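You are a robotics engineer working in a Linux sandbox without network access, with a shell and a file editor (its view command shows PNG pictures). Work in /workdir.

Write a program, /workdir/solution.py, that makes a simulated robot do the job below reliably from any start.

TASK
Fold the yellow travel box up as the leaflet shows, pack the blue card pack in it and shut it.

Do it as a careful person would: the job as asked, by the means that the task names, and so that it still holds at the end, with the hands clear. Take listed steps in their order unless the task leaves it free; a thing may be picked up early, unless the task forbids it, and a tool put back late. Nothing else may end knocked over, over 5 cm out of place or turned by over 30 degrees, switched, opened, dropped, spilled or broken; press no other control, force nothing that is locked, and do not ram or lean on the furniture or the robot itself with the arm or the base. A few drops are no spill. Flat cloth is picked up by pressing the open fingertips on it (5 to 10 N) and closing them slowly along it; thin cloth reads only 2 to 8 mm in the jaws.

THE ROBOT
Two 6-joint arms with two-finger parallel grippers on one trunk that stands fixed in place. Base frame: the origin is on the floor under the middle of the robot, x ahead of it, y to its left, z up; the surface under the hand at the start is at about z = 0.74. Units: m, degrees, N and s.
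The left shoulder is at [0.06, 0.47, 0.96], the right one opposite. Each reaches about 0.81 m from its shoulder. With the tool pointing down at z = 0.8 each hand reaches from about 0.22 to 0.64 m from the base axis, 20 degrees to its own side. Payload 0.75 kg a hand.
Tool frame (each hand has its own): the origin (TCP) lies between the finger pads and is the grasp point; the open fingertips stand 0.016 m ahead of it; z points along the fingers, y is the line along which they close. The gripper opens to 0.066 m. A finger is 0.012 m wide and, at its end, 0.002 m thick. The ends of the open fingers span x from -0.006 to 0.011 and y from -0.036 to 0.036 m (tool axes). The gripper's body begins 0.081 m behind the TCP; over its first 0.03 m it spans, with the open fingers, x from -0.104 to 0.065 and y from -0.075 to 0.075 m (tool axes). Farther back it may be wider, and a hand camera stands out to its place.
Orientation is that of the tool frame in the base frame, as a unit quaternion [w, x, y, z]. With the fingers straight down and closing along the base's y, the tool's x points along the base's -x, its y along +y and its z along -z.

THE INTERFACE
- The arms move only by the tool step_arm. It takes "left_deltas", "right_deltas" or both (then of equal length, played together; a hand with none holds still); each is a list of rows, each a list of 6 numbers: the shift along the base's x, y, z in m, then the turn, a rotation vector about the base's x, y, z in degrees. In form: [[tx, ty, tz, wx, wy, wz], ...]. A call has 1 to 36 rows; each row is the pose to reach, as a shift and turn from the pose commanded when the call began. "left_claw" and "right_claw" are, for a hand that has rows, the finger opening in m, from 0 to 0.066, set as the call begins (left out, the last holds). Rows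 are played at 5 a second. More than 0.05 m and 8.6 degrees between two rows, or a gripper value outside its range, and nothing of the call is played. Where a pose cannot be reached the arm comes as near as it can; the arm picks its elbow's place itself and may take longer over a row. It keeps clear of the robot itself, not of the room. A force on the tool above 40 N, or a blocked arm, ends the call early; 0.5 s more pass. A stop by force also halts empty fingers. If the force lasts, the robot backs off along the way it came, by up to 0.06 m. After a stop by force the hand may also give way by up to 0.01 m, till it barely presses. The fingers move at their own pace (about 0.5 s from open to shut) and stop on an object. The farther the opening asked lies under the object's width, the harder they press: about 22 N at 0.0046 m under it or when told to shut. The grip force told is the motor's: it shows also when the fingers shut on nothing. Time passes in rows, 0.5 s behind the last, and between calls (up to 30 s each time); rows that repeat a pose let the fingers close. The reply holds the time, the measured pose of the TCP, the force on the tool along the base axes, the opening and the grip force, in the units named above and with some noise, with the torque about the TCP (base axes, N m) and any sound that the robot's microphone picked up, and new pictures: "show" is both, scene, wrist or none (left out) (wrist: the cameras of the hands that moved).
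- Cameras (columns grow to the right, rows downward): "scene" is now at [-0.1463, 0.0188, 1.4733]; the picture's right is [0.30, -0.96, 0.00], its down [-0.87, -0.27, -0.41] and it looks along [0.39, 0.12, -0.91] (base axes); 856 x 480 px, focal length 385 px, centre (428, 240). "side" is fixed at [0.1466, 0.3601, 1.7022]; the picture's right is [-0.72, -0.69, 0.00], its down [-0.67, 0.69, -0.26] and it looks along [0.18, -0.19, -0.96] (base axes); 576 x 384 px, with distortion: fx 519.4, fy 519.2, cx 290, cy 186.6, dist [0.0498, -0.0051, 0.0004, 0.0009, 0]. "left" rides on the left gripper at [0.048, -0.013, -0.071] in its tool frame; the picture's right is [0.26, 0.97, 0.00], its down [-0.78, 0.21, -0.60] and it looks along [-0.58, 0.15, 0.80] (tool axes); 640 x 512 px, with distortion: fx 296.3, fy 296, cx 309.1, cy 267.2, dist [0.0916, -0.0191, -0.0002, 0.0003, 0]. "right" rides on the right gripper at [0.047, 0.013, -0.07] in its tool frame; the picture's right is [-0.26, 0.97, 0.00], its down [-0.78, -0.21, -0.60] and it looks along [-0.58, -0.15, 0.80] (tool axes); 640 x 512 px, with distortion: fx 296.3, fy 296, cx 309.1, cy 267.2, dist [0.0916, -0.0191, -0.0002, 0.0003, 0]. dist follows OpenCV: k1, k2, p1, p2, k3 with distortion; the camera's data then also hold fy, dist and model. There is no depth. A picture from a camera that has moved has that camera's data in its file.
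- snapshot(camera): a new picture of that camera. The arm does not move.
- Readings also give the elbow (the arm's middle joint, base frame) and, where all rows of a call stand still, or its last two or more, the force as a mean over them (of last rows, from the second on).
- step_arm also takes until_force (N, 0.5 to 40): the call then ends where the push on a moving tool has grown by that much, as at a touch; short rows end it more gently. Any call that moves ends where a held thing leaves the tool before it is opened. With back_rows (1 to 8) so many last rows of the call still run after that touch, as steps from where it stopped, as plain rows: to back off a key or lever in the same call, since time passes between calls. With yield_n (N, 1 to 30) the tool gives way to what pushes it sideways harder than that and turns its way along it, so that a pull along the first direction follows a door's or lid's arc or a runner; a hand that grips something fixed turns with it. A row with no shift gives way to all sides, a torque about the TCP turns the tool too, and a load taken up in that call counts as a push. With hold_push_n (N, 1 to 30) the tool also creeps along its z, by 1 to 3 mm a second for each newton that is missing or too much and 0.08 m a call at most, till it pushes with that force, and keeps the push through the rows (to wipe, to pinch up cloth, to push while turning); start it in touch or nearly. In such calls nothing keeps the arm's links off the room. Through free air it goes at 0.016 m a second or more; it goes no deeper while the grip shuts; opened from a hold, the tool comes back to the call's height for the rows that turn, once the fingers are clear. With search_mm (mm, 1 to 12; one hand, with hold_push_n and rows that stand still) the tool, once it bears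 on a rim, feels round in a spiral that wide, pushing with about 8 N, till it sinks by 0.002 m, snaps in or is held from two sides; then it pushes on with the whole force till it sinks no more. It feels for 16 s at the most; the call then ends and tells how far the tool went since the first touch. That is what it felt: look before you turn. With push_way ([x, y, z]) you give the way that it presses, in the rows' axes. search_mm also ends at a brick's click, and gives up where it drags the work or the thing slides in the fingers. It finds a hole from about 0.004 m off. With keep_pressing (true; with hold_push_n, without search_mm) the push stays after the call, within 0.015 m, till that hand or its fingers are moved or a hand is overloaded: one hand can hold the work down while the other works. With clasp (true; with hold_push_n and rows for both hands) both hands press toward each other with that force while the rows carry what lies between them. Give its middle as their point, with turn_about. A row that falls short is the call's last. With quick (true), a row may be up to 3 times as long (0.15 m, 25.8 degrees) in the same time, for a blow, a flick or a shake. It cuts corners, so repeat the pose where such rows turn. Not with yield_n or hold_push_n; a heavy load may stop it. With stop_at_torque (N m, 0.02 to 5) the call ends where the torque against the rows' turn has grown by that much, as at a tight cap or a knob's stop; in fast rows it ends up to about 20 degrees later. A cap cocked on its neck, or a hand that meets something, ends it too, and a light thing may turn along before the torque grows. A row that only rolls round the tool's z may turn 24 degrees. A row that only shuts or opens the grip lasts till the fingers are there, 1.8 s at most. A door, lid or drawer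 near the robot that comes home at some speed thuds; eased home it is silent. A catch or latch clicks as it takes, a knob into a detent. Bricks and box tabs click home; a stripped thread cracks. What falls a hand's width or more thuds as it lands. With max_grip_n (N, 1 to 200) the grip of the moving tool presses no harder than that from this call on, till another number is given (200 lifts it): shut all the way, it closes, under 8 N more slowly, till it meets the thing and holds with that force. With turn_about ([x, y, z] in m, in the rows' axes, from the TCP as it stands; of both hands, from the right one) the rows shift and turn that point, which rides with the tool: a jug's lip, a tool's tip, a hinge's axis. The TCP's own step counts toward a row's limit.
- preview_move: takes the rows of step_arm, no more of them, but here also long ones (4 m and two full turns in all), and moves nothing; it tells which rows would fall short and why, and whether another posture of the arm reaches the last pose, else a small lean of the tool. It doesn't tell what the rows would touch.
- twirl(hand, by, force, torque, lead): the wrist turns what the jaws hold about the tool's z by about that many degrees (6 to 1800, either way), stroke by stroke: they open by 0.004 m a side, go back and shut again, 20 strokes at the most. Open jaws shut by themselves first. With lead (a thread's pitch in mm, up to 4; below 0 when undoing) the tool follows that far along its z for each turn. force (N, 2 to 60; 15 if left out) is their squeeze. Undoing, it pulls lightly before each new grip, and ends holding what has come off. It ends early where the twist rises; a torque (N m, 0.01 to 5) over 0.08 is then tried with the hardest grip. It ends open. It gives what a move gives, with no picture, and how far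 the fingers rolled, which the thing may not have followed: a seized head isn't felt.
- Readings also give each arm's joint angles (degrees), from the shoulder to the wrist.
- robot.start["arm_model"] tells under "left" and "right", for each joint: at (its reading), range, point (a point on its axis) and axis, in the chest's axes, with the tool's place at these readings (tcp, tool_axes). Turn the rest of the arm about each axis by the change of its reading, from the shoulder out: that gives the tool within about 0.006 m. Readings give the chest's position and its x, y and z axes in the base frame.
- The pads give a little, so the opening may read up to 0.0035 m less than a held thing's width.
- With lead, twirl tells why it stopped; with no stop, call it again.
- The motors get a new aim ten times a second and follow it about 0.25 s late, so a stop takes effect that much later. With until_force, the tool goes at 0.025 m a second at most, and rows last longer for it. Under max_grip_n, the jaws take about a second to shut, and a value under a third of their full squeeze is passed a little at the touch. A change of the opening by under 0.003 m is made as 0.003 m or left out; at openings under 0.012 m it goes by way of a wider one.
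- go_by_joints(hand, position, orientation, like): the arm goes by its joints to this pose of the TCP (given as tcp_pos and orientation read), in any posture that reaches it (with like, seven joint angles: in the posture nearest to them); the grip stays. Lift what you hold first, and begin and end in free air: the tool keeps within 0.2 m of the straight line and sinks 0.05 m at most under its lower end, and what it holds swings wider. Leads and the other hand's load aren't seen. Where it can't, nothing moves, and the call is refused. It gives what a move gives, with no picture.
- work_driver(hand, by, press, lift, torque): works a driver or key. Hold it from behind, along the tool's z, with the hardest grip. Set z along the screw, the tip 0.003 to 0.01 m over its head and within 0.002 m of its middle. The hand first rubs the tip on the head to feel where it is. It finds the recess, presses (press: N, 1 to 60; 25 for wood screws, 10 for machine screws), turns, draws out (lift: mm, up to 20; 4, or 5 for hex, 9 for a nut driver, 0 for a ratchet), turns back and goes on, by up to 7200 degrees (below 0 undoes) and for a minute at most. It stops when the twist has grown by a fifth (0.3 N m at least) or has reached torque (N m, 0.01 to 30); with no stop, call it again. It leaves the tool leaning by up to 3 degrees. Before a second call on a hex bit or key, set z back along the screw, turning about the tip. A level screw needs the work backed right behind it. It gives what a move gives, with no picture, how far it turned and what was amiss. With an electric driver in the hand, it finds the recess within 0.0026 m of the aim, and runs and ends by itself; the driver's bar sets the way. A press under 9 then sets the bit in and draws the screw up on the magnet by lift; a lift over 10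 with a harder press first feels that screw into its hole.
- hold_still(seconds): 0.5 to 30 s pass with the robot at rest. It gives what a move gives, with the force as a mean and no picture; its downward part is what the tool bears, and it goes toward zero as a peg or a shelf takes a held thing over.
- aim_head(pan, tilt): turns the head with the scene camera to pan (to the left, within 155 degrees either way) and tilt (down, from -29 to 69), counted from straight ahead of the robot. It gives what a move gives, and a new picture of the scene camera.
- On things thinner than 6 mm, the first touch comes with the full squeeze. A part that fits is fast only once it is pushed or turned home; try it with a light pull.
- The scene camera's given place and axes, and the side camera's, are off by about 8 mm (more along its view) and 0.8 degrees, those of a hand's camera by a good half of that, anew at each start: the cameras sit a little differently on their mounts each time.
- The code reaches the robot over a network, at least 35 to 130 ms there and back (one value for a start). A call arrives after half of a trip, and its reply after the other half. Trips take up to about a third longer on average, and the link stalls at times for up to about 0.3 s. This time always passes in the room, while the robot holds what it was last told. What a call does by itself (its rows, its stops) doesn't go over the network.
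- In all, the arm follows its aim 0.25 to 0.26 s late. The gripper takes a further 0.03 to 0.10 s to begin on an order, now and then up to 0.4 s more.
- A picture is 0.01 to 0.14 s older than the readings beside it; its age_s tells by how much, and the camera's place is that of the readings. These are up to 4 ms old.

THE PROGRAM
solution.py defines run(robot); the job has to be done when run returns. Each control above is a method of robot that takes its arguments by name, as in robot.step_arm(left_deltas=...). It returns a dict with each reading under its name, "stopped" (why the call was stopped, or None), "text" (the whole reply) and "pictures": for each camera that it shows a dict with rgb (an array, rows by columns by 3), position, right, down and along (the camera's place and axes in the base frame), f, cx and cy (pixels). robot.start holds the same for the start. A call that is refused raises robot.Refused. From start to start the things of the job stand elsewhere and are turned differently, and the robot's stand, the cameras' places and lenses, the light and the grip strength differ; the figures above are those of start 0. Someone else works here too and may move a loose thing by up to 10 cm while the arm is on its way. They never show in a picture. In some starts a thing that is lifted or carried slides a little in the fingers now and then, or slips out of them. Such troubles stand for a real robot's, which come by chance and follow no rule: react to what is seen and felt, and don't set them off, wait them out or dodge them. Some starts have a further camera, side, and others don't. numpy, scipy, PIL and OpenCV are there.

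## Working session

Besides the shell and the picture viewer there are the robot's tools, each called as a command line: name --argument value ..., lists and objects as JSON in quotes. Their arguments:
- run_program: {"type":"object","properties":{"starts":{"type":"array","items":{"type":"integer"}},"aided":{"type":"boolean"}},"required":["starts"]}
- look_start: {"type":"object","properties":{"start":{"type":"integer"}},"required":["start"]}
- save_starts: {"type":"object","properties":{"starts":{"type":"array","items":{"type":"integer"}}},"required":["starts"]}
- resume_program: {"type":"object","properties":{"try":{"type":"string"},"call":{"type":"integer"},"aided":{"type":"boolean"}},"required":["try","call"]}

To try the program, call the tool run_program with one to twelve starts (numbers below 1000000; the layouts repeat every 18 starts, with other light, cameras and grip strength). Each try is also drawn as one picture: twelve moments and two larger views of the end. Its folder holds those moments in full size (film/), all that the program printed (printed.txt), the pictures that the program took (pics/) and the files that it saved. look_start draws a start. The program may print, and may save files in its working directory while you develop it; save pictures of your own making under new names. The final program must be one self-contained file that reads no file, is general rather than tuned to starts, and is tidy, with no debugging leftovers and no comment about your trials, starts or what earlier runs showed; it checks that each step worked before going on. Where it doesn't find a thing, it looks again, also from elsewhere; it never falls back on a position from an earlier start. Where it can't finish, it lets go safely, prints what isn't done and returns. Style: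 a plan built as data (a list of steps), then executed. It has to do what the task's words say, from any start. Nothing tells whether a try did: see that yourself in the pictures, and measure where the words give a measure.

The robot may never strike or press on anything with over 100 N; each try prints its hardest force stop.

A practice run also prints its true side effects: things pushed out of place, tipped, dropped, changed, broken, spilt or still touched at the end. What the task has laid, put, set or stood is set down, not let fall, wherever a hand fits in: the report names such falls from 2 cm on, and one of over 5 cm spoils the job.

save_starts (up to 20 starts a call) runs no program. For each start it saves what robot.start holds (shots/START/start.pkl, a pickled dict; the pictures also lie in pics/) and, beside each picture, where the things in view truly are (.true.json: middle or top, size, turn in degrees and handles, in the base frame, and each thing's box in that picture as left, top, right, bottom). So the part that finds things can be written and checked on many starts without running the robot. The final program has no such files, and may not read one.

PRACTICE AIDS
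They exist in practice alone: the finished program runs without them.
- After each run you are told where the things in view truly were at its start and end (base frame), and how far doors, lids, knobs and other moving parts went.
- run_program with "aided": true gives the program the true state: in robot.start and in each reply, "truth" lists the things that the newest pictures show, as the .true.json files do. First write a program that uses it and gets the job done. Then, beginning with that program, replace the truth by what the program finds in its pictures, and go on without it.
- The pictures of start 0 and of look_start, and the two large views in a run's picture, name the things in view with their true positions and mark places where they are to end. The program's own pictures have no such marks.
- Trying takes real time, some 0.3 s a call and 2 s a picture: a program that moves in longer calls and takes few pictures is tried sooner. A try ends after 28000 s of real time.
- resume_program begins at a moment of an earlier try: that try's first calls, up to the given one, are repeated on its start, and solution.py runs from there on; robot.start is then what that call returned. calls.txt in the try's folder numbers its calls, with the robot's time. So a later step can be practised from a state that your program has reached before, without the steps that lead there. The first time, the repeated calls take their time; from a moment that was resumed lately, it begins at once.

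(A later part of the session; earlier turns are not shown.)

```bash
cd /workdir; wc -l src/*.py dev/*.py; cat src/10_geometry.py src/20_box.py
```

```text
   177 src/10_geometry.py
   114 src/20_box.py
   295 src/30_vision.py
    65 src/35_things.py
    56 src/38_room.py
   184 src/40_motion.py
   176 src/45_bench.py
   321 src/50_job.py
     6 dev/build.py
  1553 dev/core.py
    57 dev/dry.py
    14 dev/e1.py
    25 dev/e2.py
    30 dev/e3.py
    17 dev/e4.py
    16 dev/e5.py
    21 dev/e6.py
    25 dev/e7.py
    16 dev/e8.py
    31 dev/errfit.py
    12 dev/f1.py
    18 dev/f2.py
    19 dev/f3.py
    26 dev/f4.py
    11 dev/f5.py
    12 dev/f6.py
     8 dev/f7.py
    60 dev/fingfit.py
    75 dev/flatfit.py
    26 dev/fric.py
    14 dev/fric2.py
    22 dev/fv.py
   164 dev/harness.py
    46 dev/kin.py
    40 dev/lib0.py
    34 dev/opt.py
    27 dev/opt3.py
    21 dev/ortho.py
    21 dev/playfit.py
    16 dev/plot.py
    19 dev/stiff.py
     4 dev/sub.py
    16 dev/t1.py
    22 dev/t2.py
    12 dev/t3.py
    11 dev/t4.py
    24 dev/t5.py
    15 dev/t6.py
     6 dev/t7.py
    17 dev/t8.py
     3 dev/t9.py
    21 dev/vt.py
  4041 total
"""Folds the yellow travel box as the leaflet shows, packs the blue card pack and shuts the lid."""
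import re
from dataclasses import dataclass
from functools import lru_cache
from itertools import product

import cv2
import numpy as np
from scipy.ndimage import map_coordinates
from scipy.optimize import minimize
from scipy.spatial import ConvexHull, cKDTree
from scipy.spatial.transform import Rotation

MM = 0.001
DEG = np.pi / 180
HANDS = ("left", "right")
SIDE = {"left": 1, "right": -1}
TABLE_Z = 0.74
X, Y, Z = np.eye(3)


class Failed(Exception):
    """A step could not be done."""


# ---------------------------------------------------------------- geometry

def turn(vector):
    """Rotation matrix of a rotation vector (radians)."""
    x, y, z = vector
    angle = np.sqrt(x * x + y * y + z * z)
    if angle < 1e-12:
        return np.eye(3)
    k = np.array([[0, -z, y], [z, 0, -x], [-y, x, 0]]) / angle
    return np.eye(3) + np.sin(angle) * k + (1 - np.cos(angle)) * k @ k


def rotvec(matrix):
    return Rotation.from_matrix(matrix).as_rotvec()


def unit(vector):
    vector = np.asarray(vector, float)
    return vector / np.linalg.norm(vector, axis=-1, keepdims=True)


def bearing(degrees):
    return np.array([np.cos(degrees * DEG), np.sin(degrees * DEG), 0])


class Pose:
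    """A rigid transform; `a @ b` chains two of them and `a(points)` maps points."""

    def __init__(self, p=(0, 0, 0), R=np.eye(3)):
        self.p, self.R = np.array(p, float), np.array(R, float)

    def __matmul__(self, other):
        return Pose(self.R @ other.p + self.p, self.R @ other.R)

    def __call__(self, points):
        return np.asarray(points) @ self.R.T + self.p

    def inverse(self):
        return Pose(-self.R.T @ self.p, self.R.T)

    def toward(self, other, share):
        return Pose(self.p + share * (other.p - self.p), turn(share * rotvec(other.R @ self.R.T)) @ self.R)

    def gap(self, other):
        return np.linalg.norm(other.p - self.p), np.linalg.norm(rotvec(other.R @ self.R.T))


def about(point, vector):
    """The turn by a rotation vector about a point."""
    R = turn(vector)
    return Pose(point - R @ point, R)


class Kinematics:
    """One arm's six joints, from the model that the robot gives."""
    JOINTS = [0, 1, 3, 4, 5, 6]

    def __init__(self, start, hand):
        model = start["arm_model"][hand]
        chest = Pose(start["chest position"], np.array(start["chest axes"]).T)
        self.zero = np.array(model["at"])[self.JOINTS] * DEG
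        self.range = np.array(model["range"])[self.JOINTS] * DEG
        self.points = chest(np.array(model["point"])[self.JOINTS])
        self.axes = unit(np.array(model["axis"])[self.JOINTS] @ chest.R.T)
        self.tool = chest @ Pose(model["tcp"], turn(rotvec(np.array(model["tool_axes"]).T)))

    def forward(self, q):
        """The tool's pose, and each joint's axis and a point on it."""
        link, axes, points = Pose(), [], []
        for axis, point, angle in zip(self.axes, self.points, q - self.zero):
            axes.append(link.R @ axis)
            points.append(link(point))
            link = link @ about(point, axis * angle)
        return link @ self.tool, np.array(axes), np.array(points)

    def pose(self, q):
        return self.forward(q)[0]

    def solve(self, goal, q):
        """The joint angles nearest to q that give the pose, and how far they miss it."""
        q = np.array(q, float)
        for _ in range(40):
            pose, axes, points = self.forward(q)
            miss = np.r_[goal.p - pose.p, 0.2 * rotvec(goal.R @ pose.R.T)]
            if np.abs(miss).max() < 1e-5:
                break
            J = np.vstack([np.cross(axes, pose.p - points).T, 0.2 * axes.T])
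            step = np.linalg.solve(J.T @ J + 1e-5 * np.eye(6), J.T @ miss)
            q = np.clip(q + step * min(1, 0.3 / np.abs(step).max()), *self.range.T)
        return q, np.linalg.norm(miss)

    def posture(self, goal):
        """The joint angles for a pose with the elbow up and the wrist bent down, and how far they miss it."""
        q = np.array([0, 20, 80, 0, 80, 0]) * DEG
        ahead, wanted = (point - self.points[0] for point in (self.pose(q).p, goal(-WRIST * Z)))
        q[0] = np.arctan2(np.cross(ahead, wanted) @ self.axes[0], ahead[:2] @ wanted[:2])
        tool, axes, _ = self.forward(q)
        upright = Pose(goal(-WRIST * Z) + WRIST * tool.R[:, 2], tool.R)
        q = self.solve(upright, q)[0]
        tool, axes, _ = self.forward(q)
        forearm, along = axes[3] * np.sign(axes[3] @ wanted), goal.R[:, 2]
        pitch_axis = np.cross(forearm, along) * np.sign(np.cross(forearm, tool.R[:, 2]) @ axes[4])
        q[3] += np.arctan2(np.cross(axes[4], pitch_axis) @ axes[3], axes[4] @ pitch_axis)
        q[4] = np.arccos(np.clip(forearm @ along, -1, 1))
        tool, axes, _ = self.forward(q)
        q[5] += np.arctan2(np.cross(tool.R[:, 0], goal.R[:, 0]) @ axes[5], tool.R[:, 0] @ goal.R[:, 0])
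        return self.solve(goal, q)

    def ease(self, q):
        """How far the joints are from their limits, from a straight wrist and from a stretched elbow."""
        return min((self.range[:, 1] - q).min(), (q - self.range[:, 0]).min(), q[4] - 10 * DEG, q[2] - 20 * DEG)

    def gravity(self, q):
        """Roughly the torque of the arm's weight on each joint (N m)."""
        pose, axes, points = self.forward(q)
        masses = [(1, 0.8, (points[1] + points[2]) / 2), (2, 0.35, 0.7 * points[2] + 0.3 * points[4]),
                  (3, 0.4, 0.25 * points[2] + 0.75 * points[4]), (4, 0.1, points[4]),
                  (5, 0.65, pose([-0.015, 0, -0.1]))]
        torque = np.zeros(6)
        for link, mass, place in masses:
            arms = np.cross(place - points[:link + 1], -9.81 * mass * Z)
            torque[:link + 1] += (axes[:link + 1] * arms).sum(1)
        return torque


# The gripper, in its tool frame.
TIP_Z = 16 * MM
TIP_X = 3.7 * MM
WRIST = 206 * MM
WIDE_OPEN = 0.066


def finger_corner(back, side, face, sign, width):
    """A corner of a finger's section `back` from its tip: side -1/+1 along x, face 0 inner, 1 outer."""
    x = -1.5 * MM - 0.34 * back if side < 0 else 8.9 * MM + 0.19 * back
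    return np.array([x, sign * (width / 2 + (0.46 if face else 0.09) * back), TIP_Z - back])


def block(xs, ys, zs):
    return np.array([[x, y, z] for x in xs for y in ys for z in zs]) * MM


def gripper_parts(width):
    """Corners of the convex parts of a hand."""
    parts = []
    for sign in (1, -1):
        inner = sign * (width / 2 / MM + np.array([5, 26]))
        parts.append(np.array([finger_corner(back, side, face, sign, width)
                               for back in (0, 48 * MM) for side in (-1, 1) for face in (0, 1)]))
        parts.append(np.vstack([parts[-1][4:], block((-22, 33), inner, (-42, -52)), block((-20, 20), inner, (-70,))]))
    return parts + [block((-28, 25), (-75, 75), (-100, -70)), block((-35, 35), (-38, 38), (-200, -100)),
                    block((-104, -28), (-24, 24), (-132, -86)), block((25, 66), (-26, 26), (-90, -64))]


# ---------------------------------------------------------------- the box
# Its frame: origin in the middle of the floor, u toward the lid, v to the left, w up. Outlines are in mm.

CARD = 1.6 * MM


@dataclass
class Panel:
    parent: str
    pivot: np.ndarray
    axis: np.ndarray
    outline: np.ndarray


def make_panels():
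    def mirrored(half):
        return half + [(u, -v) for u, v in half[::-1]]

    def panel(parent, pivot, axis, outline):
        return Panel(parent, np.array([*pivot, 0]) * MM, axis, np.array(outline, float) * MM)

    ear = [(57.5, 88.4), (57.5, 135.5), (61, 139), (86.5, 139), (100, 114), (101.5, 88.4)]
    panels = {
        "floor": panel(None, (0, 0), Z, mirrored([(-56, 90.6), (56, 90.6)])),
        "front": panel("floor", (-56, 0), Y, mirrored(
            [(-92, 1.5), (-93.5, 5.5), (-97.5, 9.5), (-103, 11), (-103, 88.4), (-56, 88.4)])),
        "back": panel("floor", (56, 0), -Y, mirrored([(56, 88.4), (103, 88.4), (103, 82.8)])),
        "lid": panel("back", (103, 0), -Y, mirrored([(103, 82.8), (212.7, 82.8), (212.7, 77)])),
        "tuck": panel("lid", (212.7, 0), -Y, mirrored([(212.7, 77), (235, 77), (245, 74), (252, 67), (254.7, 57)])),
    }
    for hand, sign in SIDE.items():
        for name, parent, hinge, outline in [
            ("front ear", "front", 88.4, [(-u, v) for u, v in ear]),
            ("back ear", "back", 88.4, ear),
            ("outer", "floor", 90.6, [(-55.3, 90.6), (-55.3, 137.8), (55.3, 137.8), (55.3, 90.6)]),
            ("top", hand + " outer", 137.8, [(-54.5, 137.8), (-54.5, 142.6), (54.5, 142.6), (54.5, 137.8)]),
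            ("inner", hand + " top", 142.6, [(-54.3, 142.6), (-51.5, 188), (51.5, 188), (54.3, 142.6)]),
            ("wing", "lid", 82.8, [(104.5, 82.8), (107, 92), (115.5, 102), (130, 112.5), (155, 120.5),
                                   (196.5, 120.5), (209.5, 82.8)]),
        ]:
            panels[f"{hand} {name}"] = panel(parent, (0, sign * hinge), sign * X, [(u, sign * v) for u, v in outline])
    return panels


PANELS = make_panels()
NAMES = list(PANELS)
CREASES = NAMES[1:]
SLOTS = [np.array([(a * 18, b * 83), (a * 42, b * 83), (a * 42, b * 87), (a * 18, b * 87)]) * MM
         for a in (1, -1) for b in (1, -1)]


def carried_by(name):
    """The creases that move a panel."""
    return [] if name == "floor" else [name] + carried_by(PANELS[name].parent)


def moved_by(crease):
    """The panels that a crease moves."""
    return [name for name in CREASES if crease in carried_by(name)]


def fold(frame, angles):
    """Each panel's pose, for the box's frame and its creases' angles."""
    poses = {"floor": frame}
    for name in CREASES:
        panel = PANELS[name]
        poses[name] = poses[panel.parent] @ about(panel.pivot, panel.axis * angles.get(name, 0))
    return poses


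class Blank:
    """The flat blank as a map of panels, and points along the panels' rims."""
    CELL = 0.25 * MM
    CORNER = np.array([-110, -200]) * MM

    def __init__(self):
        self.map = np.full((1600, 1500), -1, np.int32)
        loops = [(k, PANELS[name].outline) for k, name in enumerate(NAMES)] + [(-1, slot) for slot in SLOTS]
        for label, loop in loops:
            cv2.fillPoly(self.map, [np.int32(np.round((loop - self.CORNER) / self.CELL))], label)
        rims = []
        for label, loop in loops:
            for a, b in zip(loop, np.roll(loop, -1, 0)):
                count = int(np.linalg.norm(b - a) / (3 * MM))
                normal = unit([b[1] - a[1], a[0] - b[0]])
                for share in (np.arange(count) + 0.5) / max(count, 1):
                    point = a + share * (b - a)
                    out = normal if self.label(point - 0.6 * MM * normal) == max(label, 0) else -normal
                    beyond = self.label(point + 0.6 * MM * out)
                    if beyond < max(label, 0):
                        rims.append((max(label, 0), beyond, *point, 0, *out, 0))
        rims = np.array(rims)
        self.panel, self.hinged = rims[:, 0].astype(int), rims[:, 1] >= 0
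        self.point, self.normal = rims[:, 2:5], rims[:, 5:]

    def label(self, points):
        cells = np.nan_to_num((np.asarray(points)[..., :2] - self.CORNER) / self.CELL + 0.5)
        cells = np.clip(cells, 0, [1499, 1599]).astype(int)
        return self.map[cells[..., 1], cells[..., 0]]

    def cast(self, poses, origin, rays):
        """The first panel that each ray meets (-1 for none), and how far off."""
        label, reach = np.full(rays.shape[:-1], -1), np.full(rays.shape[:-1], np.inf)
        for k, name in enumerate(NAMES):
            start, way = poses[name].inverse()(origin), rays @ poses[name].R
            length = -start[2] / np.where(np.abs(way[..., 2]) < 1e-9, 1e-9, way[..., 2])
            hit = (length > 0) & (length < reach) & (self.label(start + length[..., None] * way) == k)
            label[hit], reach[hit] = k, length[hit]
        return label, reach


BLANK = Blank()
```

```bash
cd /workdir; cat src/50_job.py
```

```text
# ---------------------------------------------------------------- the job

NEAR_SPOT = np.array([0.335, 0.06])
WORK_SPOT = np.array([0.4, 0.03])
PACK_SPOT = np.array([0.36, -0.25])


def grid(us, vs):
    return list(product(us, vs))


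@dataclass
class Flap:
    """A flap to be lifted by an edge. The tables go by its crease's angle."""
    crease: str
    edge: tuple
    out: float
    way: float
    slide: float
    torque: float
    lean: dict
    back: dict
    squeeze: dict
    width: float = WIDE_OPEN

    def stop(self, angle, flip, lean=None, shift=(0, 0, 0), back=None):
        """The hand's pose and push with the edge swung up by an angle."""
        def table(values):
            return np.interp(angle, list(values), list(values.values()))

        panel, out = PANELS[self.crease], bearing(self.out)
        swing = about(panel.pivot, panel.axis * angle * DEG)
        edge = np.array([*self.edge, 0]) * MM
        lean = (table(self.lean) if lean is None else lean) * DEG
        along, inside = -np.sin(lean) * out - np.cos(lean) * Z, swing.R @ Z
        outward = unit(np.cross(along, swing.R @ np.cross(Z, out)))
        face = along - 0.09 * outward
        face = unit(face - max(0, face @ inside) * inside)
        tip = swing(edge + shift) + (table(self.back) if back is None else back) * MM * face
        tip[2] = max(tip[2], -1 * MM)
        lever = np.linalg.norm(np.cross(panel.axis, edge - panel.pivot))
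        push = self.torque / lever * min(1, 0.25 + angle / 16) * Z - table(self.squeeze) * out
        return hand_at(tip, pointing(along, flip * outward), flip, self.width), swing.R @ push


@dataclass
class Sweep:
    """A panel to be led round by the closed fingers. Spots (mm) and tilts (heading, lean, toward) go from flat to bent."""
    crease: str
    angle: float
    force: float
    spots: list
    tilts: list
    holds: list
    dwell: float = 15
    rest: float = 0.6

    def between(self, values, degrees):
        return np.array([np.interp(degrees, np.linspace(0, self.angle, len(values)), each) for each in np.transpose(values)])

    def spot(self, degrees):
        return np.array([*self.between(self.spots, degrees), 0]) * MM

    def stop(self, belief, degrees, side, variant, push):
        """The pose in which the fingers just touch the panel at an angle, and their push."""
        heading, lean, toward = self.between(self.tilts, degrees) + variant
        poses = fold(belief.frame(), belief.angles() | {self.crease: degrees * DEG})
        pose = hand_at(poses[self.crease](self.spot(degrees)), belief.frame().R @ attitude(heading * side, lean, toward * side))
        normal, depth = poses[self.crease].R[:, 2], 0
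        for name in moved_by(self.crease):
            local = (poses[name].inverse() @ pose)(CLOSED_FINGERS)
            depth = local[BLANK.label(local) == NAMES.index(name), 2].max(initial=depth)
        return Pose(pose.p - (depth + CARD / 2) * normal, pose.R), push * normal


class Folder(Bench):
    def survey(self):
        for hand in HANDS:
            self.jump(hand, parking(hand))
        self.take(self.robot.aim_head(pan=5, tilt=55))
        view = self.picture("scene")
        score, x, y, yaw = find_blank(self.belief, view)
        self.belief.place(x, y, yaw, 20 * MM, 2 * DEG)
        self.belief.fit(view, self.belief.box_edges)
        self.pack = find_pack(self.belief, view)[1]
        self.leaflet = find_leaflet(self.belief, view)

    def calibrate_roughly(self):
        for hand in HANDS:
            side, frame = SIDE[hand], self.belief.frame()
            spots = [hand_at(frame.p + [0.03, side * away, 0.15], attitude(-20 * side, lean, 100 * side))
                     for away, lean in ((0.05, 10), (0.1, 20), (0.15, 30), (0.2, 35))]
            room = Room(self.surroundings(), self.body(other(hand)))
            self.travel(hand, self.choose(hand, [(k * MM, [spot], spot) for k, spot in enumerate(spots)], WIDE_OPEN, room),
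                        WIDE_OPEN, show="wrist")
            view = self.picture(hand)
            self.belief.fit(view, self.belief.finger_edges)
            self.belief.fit(view, self.belief.box_edges)
            self.park(hand)
        view = self.picture("scene")
        self.pack = find_pack(self.belief, view)[1]
        self.leaflet = find_leaflet(self.belief, view)

    def calibrate(self):
        for hand in HANDS:
            side = SIDE[hand]
            for point, R in (((-10, 130, 70), attitude(-90 * side, 25, 80 * side)), ((40, 120, 60), attitude(0, 35, 80 * side)),
                             ((0, 130, 70), attitude(-170 * side, 10, 90 * side))):
                self.travel(hand, self.belief.frame() @ hand_at(np.array(point) * [1, side, 1] * MM, R), WIDE_OPEN, show="wrist")
                self.look(hand, 0)

    def clear_pack(self):
        hand = "right"
        for _ in range(3):
            if self.pack.p[1] < PACK_SPOT[1] + 0.02:
                return
            R = attitude(30, 10, -90)
            self.travel(hand, hand_at(self.pack.p + 0.09 * Z, R), WIDE_OPEN, show="wrist")
            self.pack = find_pack(self.belief, self.picture(hand))[1]
            start, end = (hand_at([*place[:2], TABLE_Z + 24 * MM], R) for place in (self.pack.p, PACK_SPOT))
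            self.move({hand: [raised(start, 0.03), raised(start, 6 * MM)]}, grip={hand: 0})
            pull = 2 * unit(end.p - start.p) - 6 * Z
            self.move({hand: [(start, -6 * Z), (start, pull), (end, pull), (end, -4 * Z)]}, speed=0.06)
            self.move({hand: [raised(end, 0.01), raised(end, 0.07)]})
            self.move({hand: [raised(end, 0.09)]}, grip={hand: WIDE_OPEN}, pause=2, show="wrist")
            self.pack = find_pack(self.belief, self.picture(hand))[1]

    def drag_box(self, spot):
        spots = [(0, 150), (0, 115), (140, 95)][:3 if self.belief.angle("back")[0] < 5 else 2]
        length = (self.belief.poses()["tuck"]([0.255, 0, 0]) - self.belief.frame().p) @ self.belief.frame().R[:, 0]
        x = min(spot[0], self.leaflet[np.abs(self.leaflet[:, 1] - spot[1]) < 0.12, 0].min(initial=1) - length - 0.02)
        for _ in range(3):
            frame = self.belief.frame()
            goal = Pose([x, spot[1], frame.p[2]])
            shift, turned = frame.gap(goal)
            if shift < 15 * MM and turned < 5 * DEG:
                return
            self.let_go()
            frames, grips = [frame.toward(goal, share) for share in (0, 0.5, 1)], {}
            clouds = [self.surroundings()] + [box_cloud(each, self.belief.angles()) for each in frames]
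            self.park("right")
            for hand in HANDS:
                ways = []
                for (k, (u, v)), (cost, R) in product(enumerate(spots), pressing_attitudes(hand)):
                    grip = hand_at(np.array([u, v * SIDE[hand], 1]) * MM, R)
                    ways.append((cost + k * 2 * MM, [each @ grip for each in frames], grip))
                grips[hand] = self.choose(hand, ways, 0, Room(*clouds))
                clouds += self.sweep(hand, [raised(frame @ grips[hand], 0.04)] + [each @ grips[hand] for each in frames], 0)
                self.travel(hand, raised(frame @ grips[hand], 0.04), 0, show="wrist")
                self.look(hand)
            frame = self.belief.frame()
            frames = [frame.toward(goal, share) for share in np.linspace(0, 1, 5)]
            self.move({hand: [raised(frame @ grip, 5 * MM), (frame @ grip, -6 * Z)] for hand, grip in grips.items()}, speed=0.04)
            paths = {}
            for hand, grip in grips.items():
                pull = 2 * unit((goal @ grip).p - (frame @ grip).p) - 6 * Z
                paths[hand] = [(each @ grip, pull) for each in frames] + [(goal @ grip, -6 * Z)]
            self.move(paths, speed=0.05, spin=15)
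            ends = [self.tool(hand)(TIP_Z * Z + TIP_X * X) for hand in HANDS]
            self.move({hand: [raised(self.aim(hand), 4 * MM), raised(self.aim(hand), 0.07)] for hand in HANDS}, show="wrist")
            self.belief.place(*goal.p[:2], 0, 10 * MM, 4 * DEG)
            for hand in HANDS:
                self.look(hand, 0)

    def plan_lift(self, hand, flap, angles, holds, leans=()):
        """Picks the way round for the hand, and has the other hand hold the box clear of its path."""
        frame, ways = self.belief.frame(), []
        for flip in (1, -1):
            stops = [flap.stop(0, flip, lean) for lean in leans] + [flap.stop(angle, flip) for angle in angles]
            poses = [frame @ pose for pose, _ in stops]
            ways.append((0.2 * (poses[0].R[:, 0] @ (frame(np.mean(holds, 0) @ [X, Y] * MM) - poses[0].p) < 0) * 0.02, poses, (flip, poses)))
        flip, poses = self.choose(hand, ways, flap.width, Room(self.surroundings(), self.box(but=moved_by(flap.crease))))
        self.hold(other(hand), holds, (flap.edge, flap.out) if leans else None, *self.sweep(hand, poses, flap.width),
                  *[self.box({flap.crease: angle}) for angle in angles])
        return flip

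    def swing_up(self, hand, flap, flip, first, last, dwell):
        """Swings a flap up from one angle to another, holds it there a while and lets it spring back."""
        for a, b in zip((first, 30, 90), (30, 90, last)):
            if a < min(b, last):
                self.move({hand: [self.on_box(*flap.stop(each, flip)) for each in np.linspace(max(a, first), min(b, last), 7)]}, speed=0.03, spin=20)
        self.take(self.robot.hold_still(seconds=dwell))
        self.note(flap.crease)
        self.belief.expect(flap.crease, 0.5 * last, 4 + 0.05 * last)
        self.move({hand: [self.on_box(flap.stop(each, flip)[0]) for each in np.linspace(last, max(5, 0.5 * last - 12), 6)]}, speed=0.06)
        self.move({hand: [drawn_back(self.aim(hand), 0.04)]}, show="wrist")
        self.look(hand)
        self.note("rest %.0f" % self.belief.angle(flap.crease)[0])

    def raise_flap(self, hand, flap, angle, holds, dwell):
        """Reaches under a flap that already stands off the table, and swings it up."""
        first = max(4, self.belief.angle(flap.crease)[0] - 10)
        flip = self.plan_lift(hand, flap, np.linspace(first, angle, 6), holds)
        outside = flap.stop(first, flip, shift=16 * MM * bearing(flap.out))[0]
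        self.travel(hand, self.belief.frame() @ raised(outside, 20 * MM), flap.width, show="wrist")
        self.look(hand)
        self.move({hand: [self.on_box(outside), self.on_box(flap.stop(first, flip)[0])]}, speed=0.04)
        self.swing_up(hand, flap, flip, first, angle, dwell)

    def scoop(self, hand, flap, angle, holds):
        """Works a fingertip under the edge of a flat flap and bends it up a little."""
        flip = self.plan_lift(hand, flap, np.linspace(0, angle, 4), holds, leans=[5])
        out = bearing(flap.out)
        along = np.cross(Z, out) * np.sign(flap.slide)
        start = -abs(flap.slide)

        def stop(lean, way, away, height, push=0, down=0, drag=0):
            pose = flap.stop(0, flip, lean, (way * along + away * out + (height - 1) * Z) * MM, 0)[0]
            return self.on_box(pose, drag * along - push * out - down * Z)

        def felt(lean):
            tip = [TIP_X, flip * flap.width / 2, TIP_Z]
            miss = self.belief.frame().R.T @ (self.tool(hand)(tip) - stop(lean, 0, 0, 0)[0](tip)) / MM
            return miss @ along, miss @ out, miss[2]

        self.travel(hand, stop(5, start, 10, 25)[0], flap.width, show="wrist")
        self.look(hand)
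        self.move({hand: [stop(5, start, 6, 8)]})
        self.move({hand: [stop(5, start, 5, 0, 0, 4), stop(5, start, 0, 0, 6.5, 4)]}, speed=0.02)
        way, away, table = felt(5)
        self.move({hand: [stop(5, way, away, table, 4, 1), stop(5, way, away, table + 4, 4, -0.5)]}, speed=0.008)
        self.move({hand: [stop(5, way, away + 1, table + 3), stop(5, way, away + 7, table + 4)]}, speed=0.012)
        self.move({hand: [stop(10, start, away + 5, table, 0, 4), stop(10, start, away, table, 6, 4)]}, speed=0.02)
        lean = flap.lean[0]
        self.move({hand: [stop(12, start * 0.8, away, table, 5, 3, 4), stop(lean, 0, away - 4, table, 5, 2, 4)]},
                  speed=0.015, spin=15, show="wrist")
        self.belief.expect(flap.crease, 4, 4)
        self.look(hand)
        self.note("wedged %.1f %.1f %.1f" % felt(lean))
        self.swing_up(hand, flap, flip, 8, angle, 2)

    def sweep_round(self, hand, sweep, extra=0):
        """Leads a panel round its crease with the closed fingers on its outer face, holds it there and lets it go."""
        name, angle, now = sweep.crease, sweep.angle + extra, self.belief.angle(sweep.crease)[0]
        margin = 10 * MM / np.linalg.norm(np.cross(PANELS[name].axis, sweep.spot(0) - PANELS[name].pivot)) / DEG

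        def stops(a, b, variant, push=0):
            angles = np.linspace(a, b, 2 + int(abs(b - a) / 10))
            return [sweep.stop(self.belief, each, SIDE[hand], variant, push) for each in angles]

        ways = []
        for variant in product((0, -20, 20), (0, -6, 6), (0, -12, 12)):
            poses = [pose for pose, _ in stops(now - margin, angle, variant)][::-2][::-1]
            ways.append((np.abs(variant) @ [0.1, 0.3, 0.2] * MM, poses, (variant, poses)))
        variant, poses = self.choose(hand, ways, 0, Room(self.surroundings(), self.box(but=moved_by(name))), 3 * MM, True)
        self.hold(other(hand), sweep.holds, None, *self.sweep(hand, poses, 0),
                  *[self.box({name: each}) for each in np.linspace(now, angle, 6)])
        self.travel(hand, drawn_back(stops(now - margin, now, variant)[0][0], 0.06), 0, show="wrist")
        self.look(hand)
        self.move({hand: stops(now - margin, now, variant)[:1]})
        self.move({hand: stops(now, angle, variant, sweep.force)}, speed=0.05)
        self.take(self.robot.hold_still(seconds=sweep.dwell))
        self.note(name)
        self.belief.expect(name, sweep.rest * angle, 6)
        self.move({hand: stops(angle, (sweep.rest - 0.05) * angle - margin, variant)}, speed=0.06)
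        self.move({hand: [drawn_back(self.aim(hand), 0.06)]}, show="wrist")
        self.look(hand)
        self.note(name + " %.0f±%.0f" % self.belief.angle(name))

    def roll_wall(self, hand, holds):
        """Rolls a side wall's inner panel over the ears with one finger, and squeezes it home against the other."""
        side = SIDE[hand]

        def stop(v, w, lean, width, *push):
            R = turn(-12 * DEG * Y) @ attitude(0, lean, 90 * side)
            return self.on_box(hand_at(np.array([-32, v * side, w]) * MM, R, -side, width * MM), (0, push[0] * side, push[1]))

        poses = [stop(*row)[0] for row in ROLL_OVER + FOLD_DOWN]
        self.hold(other(hand), holds, ((0, 90 * side), 90), *self.sweep(hand, poses, 0.05))
        self.travel(hand, drawn_back(poses[0], 0.06), 0.05, show="wrist")
        self.look(hand)
        self.move({hand: [stop(*ROLL_OVER[0])]})
        self.move({hand: [stop(*row) for row in ROLL_OVER]}, speed=0.04)
        self.note("level")
        self.ck("level")
        for before, row in zip(ROLL_OVER[-1:] + FOLD_DOWN, FOLD_DOWN):
            self.move({hand: [stop(*row)]}, speed=0.03, spin=15, grip={hand: before[3] * MM}, pause=1)
            self.note("down %s" % (row[:4],))
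        self.move({hand: [self.aim(hand)]}, grip={hand: 0}, pause=5)
        self.note("shut")
        self.move({hand: [self.aim(hand)]}, grip={hand: 0.02}, pause=3)
        self.note("opened")
        self.move({hand: [drawn_back(self.aim(hand), 0.075)]}, show="wrist")
        for name in ("outer", "top", "inner", "front ear", "back ear"):
            self.belief.expect(f"{hand} {name}", 90, 2)
        self.look(hand)
        self.note("done")

    def note(self, tag):
        pass


WING = Flap("left wing", (165, 120.5), 90, 90, 22, 0.08, lean={0: 35}, back={0: 5, 15: 8}, squeeze={10: 3, 30: 1.5})
BACK = Flap("back", (165, 120.5), 90, 0, 22, 0.19, lean={0: 40, 15: 45}, back={0: 12, 30: 15, 70: 18}, squeeze={15: 1.5, 60: 0})
FRONT = Flap("front", (-102, 40), 180, 180, 22, 0.19, lean={0: 28, 40: 25}, back={0: 5, 15: 7, 80: 11},
             squeeze={5: 3, 25: 1.5, 50: 0})


BACK_OVER = Sweep("back", 158, 2, [(180, 70), (180, 70), (130, 68)], [(160, 58, 105), (160, 55, 72), (168, 50, 66)],
                  grid((-30, 0), (-115, -130, -160)), rest=0.57)


def ear(hand, wall):
    side, way = SIDE[hand], {"front": -1, "back": 1}[wall]
    tilts = {"front": [(-25, 46, 104), (0, 48, 108), (20, 45, 85)], "back": [(-50, 45, 78), (-40, 45, 90), (5, 47, 110)]}[wall]
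    return Sweep(f"{hand} {wall} ear", 148, 1.2, [(way * u, side * v) for u, v in ((64, 130), (74, 129), (68, 129))], tilts,
                 grid((-30, -15, 0, 15), -side * np.array([-20, 0, 25, 45, 65])))


def side_flap(hand):
    side = SIDE[hand]
    return Flap(hand + " outer", (-8, 187.5 * side), 90 * side, 90, -16 * side, 0.13, lean={0: 30, 75: 30, 115: 45},
                back={0: 6, 35: 9, 80: 14, 115: 20}, squeeze={10: 3, 30: 2, 60: 0}, width=0.056)


# The inner fingertip's way in rolling a side wall over: v, w (mm), lean, opening (mm), push along v and w (N).
ROLL_OVER = [(165, 44, 30, 50, 0, 0), (146, 62, 30, 50, -1, 0.6), (128, 73, 30, 50, -1.2, 0.6), (108, 81, 30, 50, -1.4, 0), (92, 82, 30, 50, -2.5, 0), (73, 79, 30, 50, -2.5, -1.5),
             (61, 68, 30, 50, -1.5, -2.5), (57, 59, 30, 50, 0, -3)]
FOLD_DOWN = [(54, 49, 22, 42, 0, -3), (55, 39, 12, 38, 0, -3), (60, 29, 6, 32, 0, -2.5), (67, 21, 2, 25, 0, -2), (76, 17, 0, 16, 0, -1), (85, 16, 0, 6, 0, 0)]
```

```bash
cd /workdir; cat src/45_bench.py
```

```text
# ---------------------------------------------------------------- working at the table

def parking(hand):
    return Pose([0.3, 0.36 * SIDE[hand], 0.96], attitude(-30 * SIDE[hand]))


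def pressing_attitudes(hand):
    """Ways to stand a hand on its fingertips, each with a cost."""
    side = SIDE[hand]
    leans = [(0, 0)] + list(product((15, 30, 45), (90, 55, 125, 160)))
    return [(lean * 0.08 * MM + abs(heading + 45) * 0.01 * MM, attitude(heading * side, lean, toward * side))
            for (lean, toward), heading in product(leans, range(-180, 180, 45))]


class Bench(Rig):
    """The robot with what it knows of the things on the table."""

    def __init__(self, robot):
        super().__init__(robot)
        self.pack, self.leaflet, self.holder, self.held = None, np.zeros((0, 3)), None, None

    def body(self, hand):
        return arm_cloud(self.arms[hand].kinematics, self.joints(hand), self.arms[hand].width)

    def crowds(self, hand, cloud, margin=AMPLE):
        return cKDTree(self.body(hand)).query(cloud, distance_upper_bound=margin)[0].min() < margin

    def surroundings(self):
        heights = np.arange(0, 0.25, SPACING)[:, None, None]
        leaflet = (self.leaflet + heights * [0.15, 0, 1]).reshape(-1, 3)
        return np.vstack([ROBOT_PLATE, leaflet] + ([self.pack(surface(PACK))] if self.pack else []))

    def box(self, changes=None, but=()):
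        """The box's cloud, with some creases at other angles (degrees) than now."""
        angles = self.belief.angles() | {name: angle * DEG for name, angle in (changes or {}).items()}
        return box_cloud(self.belief.frame(), angles, but)

    def track(self, hand, poses):
        """The joint angles along a list of poses, and the least ease on the way."""
        kinematics = self.arms[hand].kinematics
        q, miss = kinematics.posture(poses[0])
        route = [q]
        for pose in poses[1:]:
            q, more = kinematics.solve(pose, q)
            route, miss = route + [q], max(miss, more)
        return route, min(map(kinematics.ease, route)) if miss < 0.5 * MM else -1

    def choose(self, hand, ways, width, room, least=6 * MM, tips=False):
        """Of ways (cost, poses, result), the result of the one that is best in reach and in the clear."""
        best, choice = -np.inf, None
        for cost, poses, result in sorted(ways, key=lambda way: way[0]):
            if AMPLE - cost <= best:
                break
            clear = min(room.clearance(pose(gripper_cloud(round(width, 2), tips))) for pose in poses)
            if clear < least or clear - cost <= best:
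                continue
            route, ease = self.track(hand, poses)
            if ease < 0:
                continue
            clear = min(room.clearance(arm_cloud(self.arms[hand].kinematics, q, width, tips)) for q in route)
            score = clear - cost - 0.6 * MM * max(0, 15 - ease / DEG)
            if clear >= least and score > best:
                best, choice, self.chosen = score, result, (clear, cost, ease / DEG)
        if choice is None:
            raise Failed(f"the {hand} hand has no room to work")
        return choice

    def travel(self, hand, pose, width=None, **options):
        """Takes a free hand to a pose by a clear way."""
        arm = self.arms[hand]
        widest = arm.width if width is None else max(width, arm.width)
        room = Room(self.surroundings(), self.box(), self.body(other(hand)))
        start, (goal, miss) = self.joints(hand), arm.kinematics.posture(pose)
        if miss > 2 * MM:
            raise Failed(f"the {hand} hand cannot reach {pose.p.round(3)}")

        if self.crowds(other(hand), arm_cloud(arm.kinematics, goal, widest), 5 * MM):
            raise Failed(f"the {other(hand)} hand is in the way")

        def clearance(q):
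            return room.clearance(arm_cloud(arm.kinematics, q, widest))

        def exits(q):
            here = arm.kinematics.pose(q)
            ways = [[], [drawn_back(here, 0.05)], [raised(here, 0.06)], [raised(here, 0.13)]]
            ways += [[first, Pose(first.p + [-0.02, 0.1 * SIDE[hand], 0.03], first.R)] for first in ways[1] + ways[2]]
            ways += [way + [parking(hand)] for way in ways[:4]]
            tracks = [[q] + [arm.kinematics.posture(stop)[0] for stop in way] for way in ways]
            return [track for track in tracks if np.abs(np.diff(track[:2], axis=0)).sum() < 3 or len(track) == 2]

        def length(stops):
            return (np.abs(np.diff(stops, axis=0)) * [3, 3, 3, 1, 1, 1]).max(1).sum() + 0.05 * len(stops)

        @lru_cache
        def leg(a, b):
            steps = np.linspace(a, b, 2 + int(length([a, b]) / (6 * DEG)))
            return steps, min(map(clearance, steps))

        enough = min(18 * MM, clearance(start) - 2 * MM, clearance(goal) - 2 * MM)
        best = (-np.inf, None)
        for stops in sorted((a + b[::-1] for a, b in product(exits(start), exits(goal))), key=length):
            legs = [leg(tuple(a), tuple(b)) for a, b in zip(stops, stops[1:])]
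            clear = min(clear for _, clear in legs)
            if clear > best[0]:
                best = (clear, np.vstack([steps for steps, _ in legs]))
            if clear >= enough:
                break
        if best[0] < min(enough, 7 * MM):
            raise Failed(f"the {hand} hand has no clear way")
        self.swing(hand, best[1], grip=None if width is None else {hand: width}, **options)

    def sweep(self, hand, poses, width):
        """The clouds of an arm that goes through these poses."""
        return [arm_cloud(self.arms[hand].kinematics, q, width) for q in self.track(hand, poses)[0]]

    def on_box(self, pose, force=(0, 0, 0)):
        """A stop given in the box's frame."""
        frame = self.belief.frame()
        return frame @ pose, frame.R @ force

    def picture(self, camera):
        fresh = camera in self.reply.get("pictures", {})
        return self.view(camera, self.reply if fresh else None)

    def look(self, camera, slid=2 * MM):
        """Fits the box to a picture, allowing for ever larger slides. Returns the share of its edges found."""
        view, belief = self.picture(camera), self.belief
        before, best = (belief.x, belief.P), (-1,)
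        for spread in (slid, slid + 4 * MM, slid + 12 * MM):
            belief.x, belief.P = before[0].copy(), before[1].copy()
            belief.doubt(spread, spread / 0.12)
            agree = belief.fit(view, belief.box_edges)
            if agree.sum() > 1.15 * best[0] + 5 or best[0] < 0:
                best = (agree.sum(), agree.sum() / max(len(agree), 1), belief.x, belief.P)
            if best[1] > 0.8:
                break
        belief.x, belief.P = best[2:]
        self.seen = best[:2]
        return best[1]

    def let_go(self):
        """Lifts the hand that holds the box down."""
        hand, self.holder = self.holder, None
        if hand:
            here = self.aim(hand)
            self.move({hand: [raised(here, 2 * MM), drawn_back(raised(here, 12 * MM), 15 * MM)]}, speed=0.06)

    def park(self, hand):
        if self.holder == hand:
            self.let_go()
        if self.aim(hand).gap(parking(hand))[0] > 0.03:
            self.travel(hand, parking(hand))

    def hold(self, hand, spots, push, *clouds, force=18):
        """Presses the box down on one of some spots (mm), in line with a push (point, way) and clear of some clouds."""
        def lever(spot):
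            return 0 if push is None else abs(np.cross(spot.p - np.array([*push[0], 0]) * MM, bearing(push[1]))[2])

        frame, ways = self.belief.frame(), []
        for (u, v), (cost, R) in product(spots, pressing_attitudes(hand)):
            cost += 0.06 * np.hypot(u, v) * MM * (push is None)
            spot = hand_at(np.array([u, v, 1]) * MM, R)
            stays = self.holder == hand and np.allclose(spot.p, self.held.p) and np.allclose(R, self.held.R)
            ways.append((cost + 0.1 * lever(spot) - 5 * MM * stays, [frame @ spot], (spot, stays)))
        spot, stays = self.choose(hand, ways, 0, Room(self.surroundings(), self.box(), *clouds))
        if stays:
            return
        self.let_go()
        if self.crowds(other(hand), np.vstack(self.sweep(hand, [frame @ spot, frame @ drawn_back(spot, 30 * MM)], 0))):
            self.park(other(hand))
        self.travel(hand, frame @ drawn_back(spot, 30 * MM), 0, show="wrist")
        self.look(hand)
        self.move({hand: [self.on_box(drawn_back(spot, 5 * MM)), self.on_box(spot, -force * Z)]}, speed=0.04)
        self.holder, self.held = hand, spot
```

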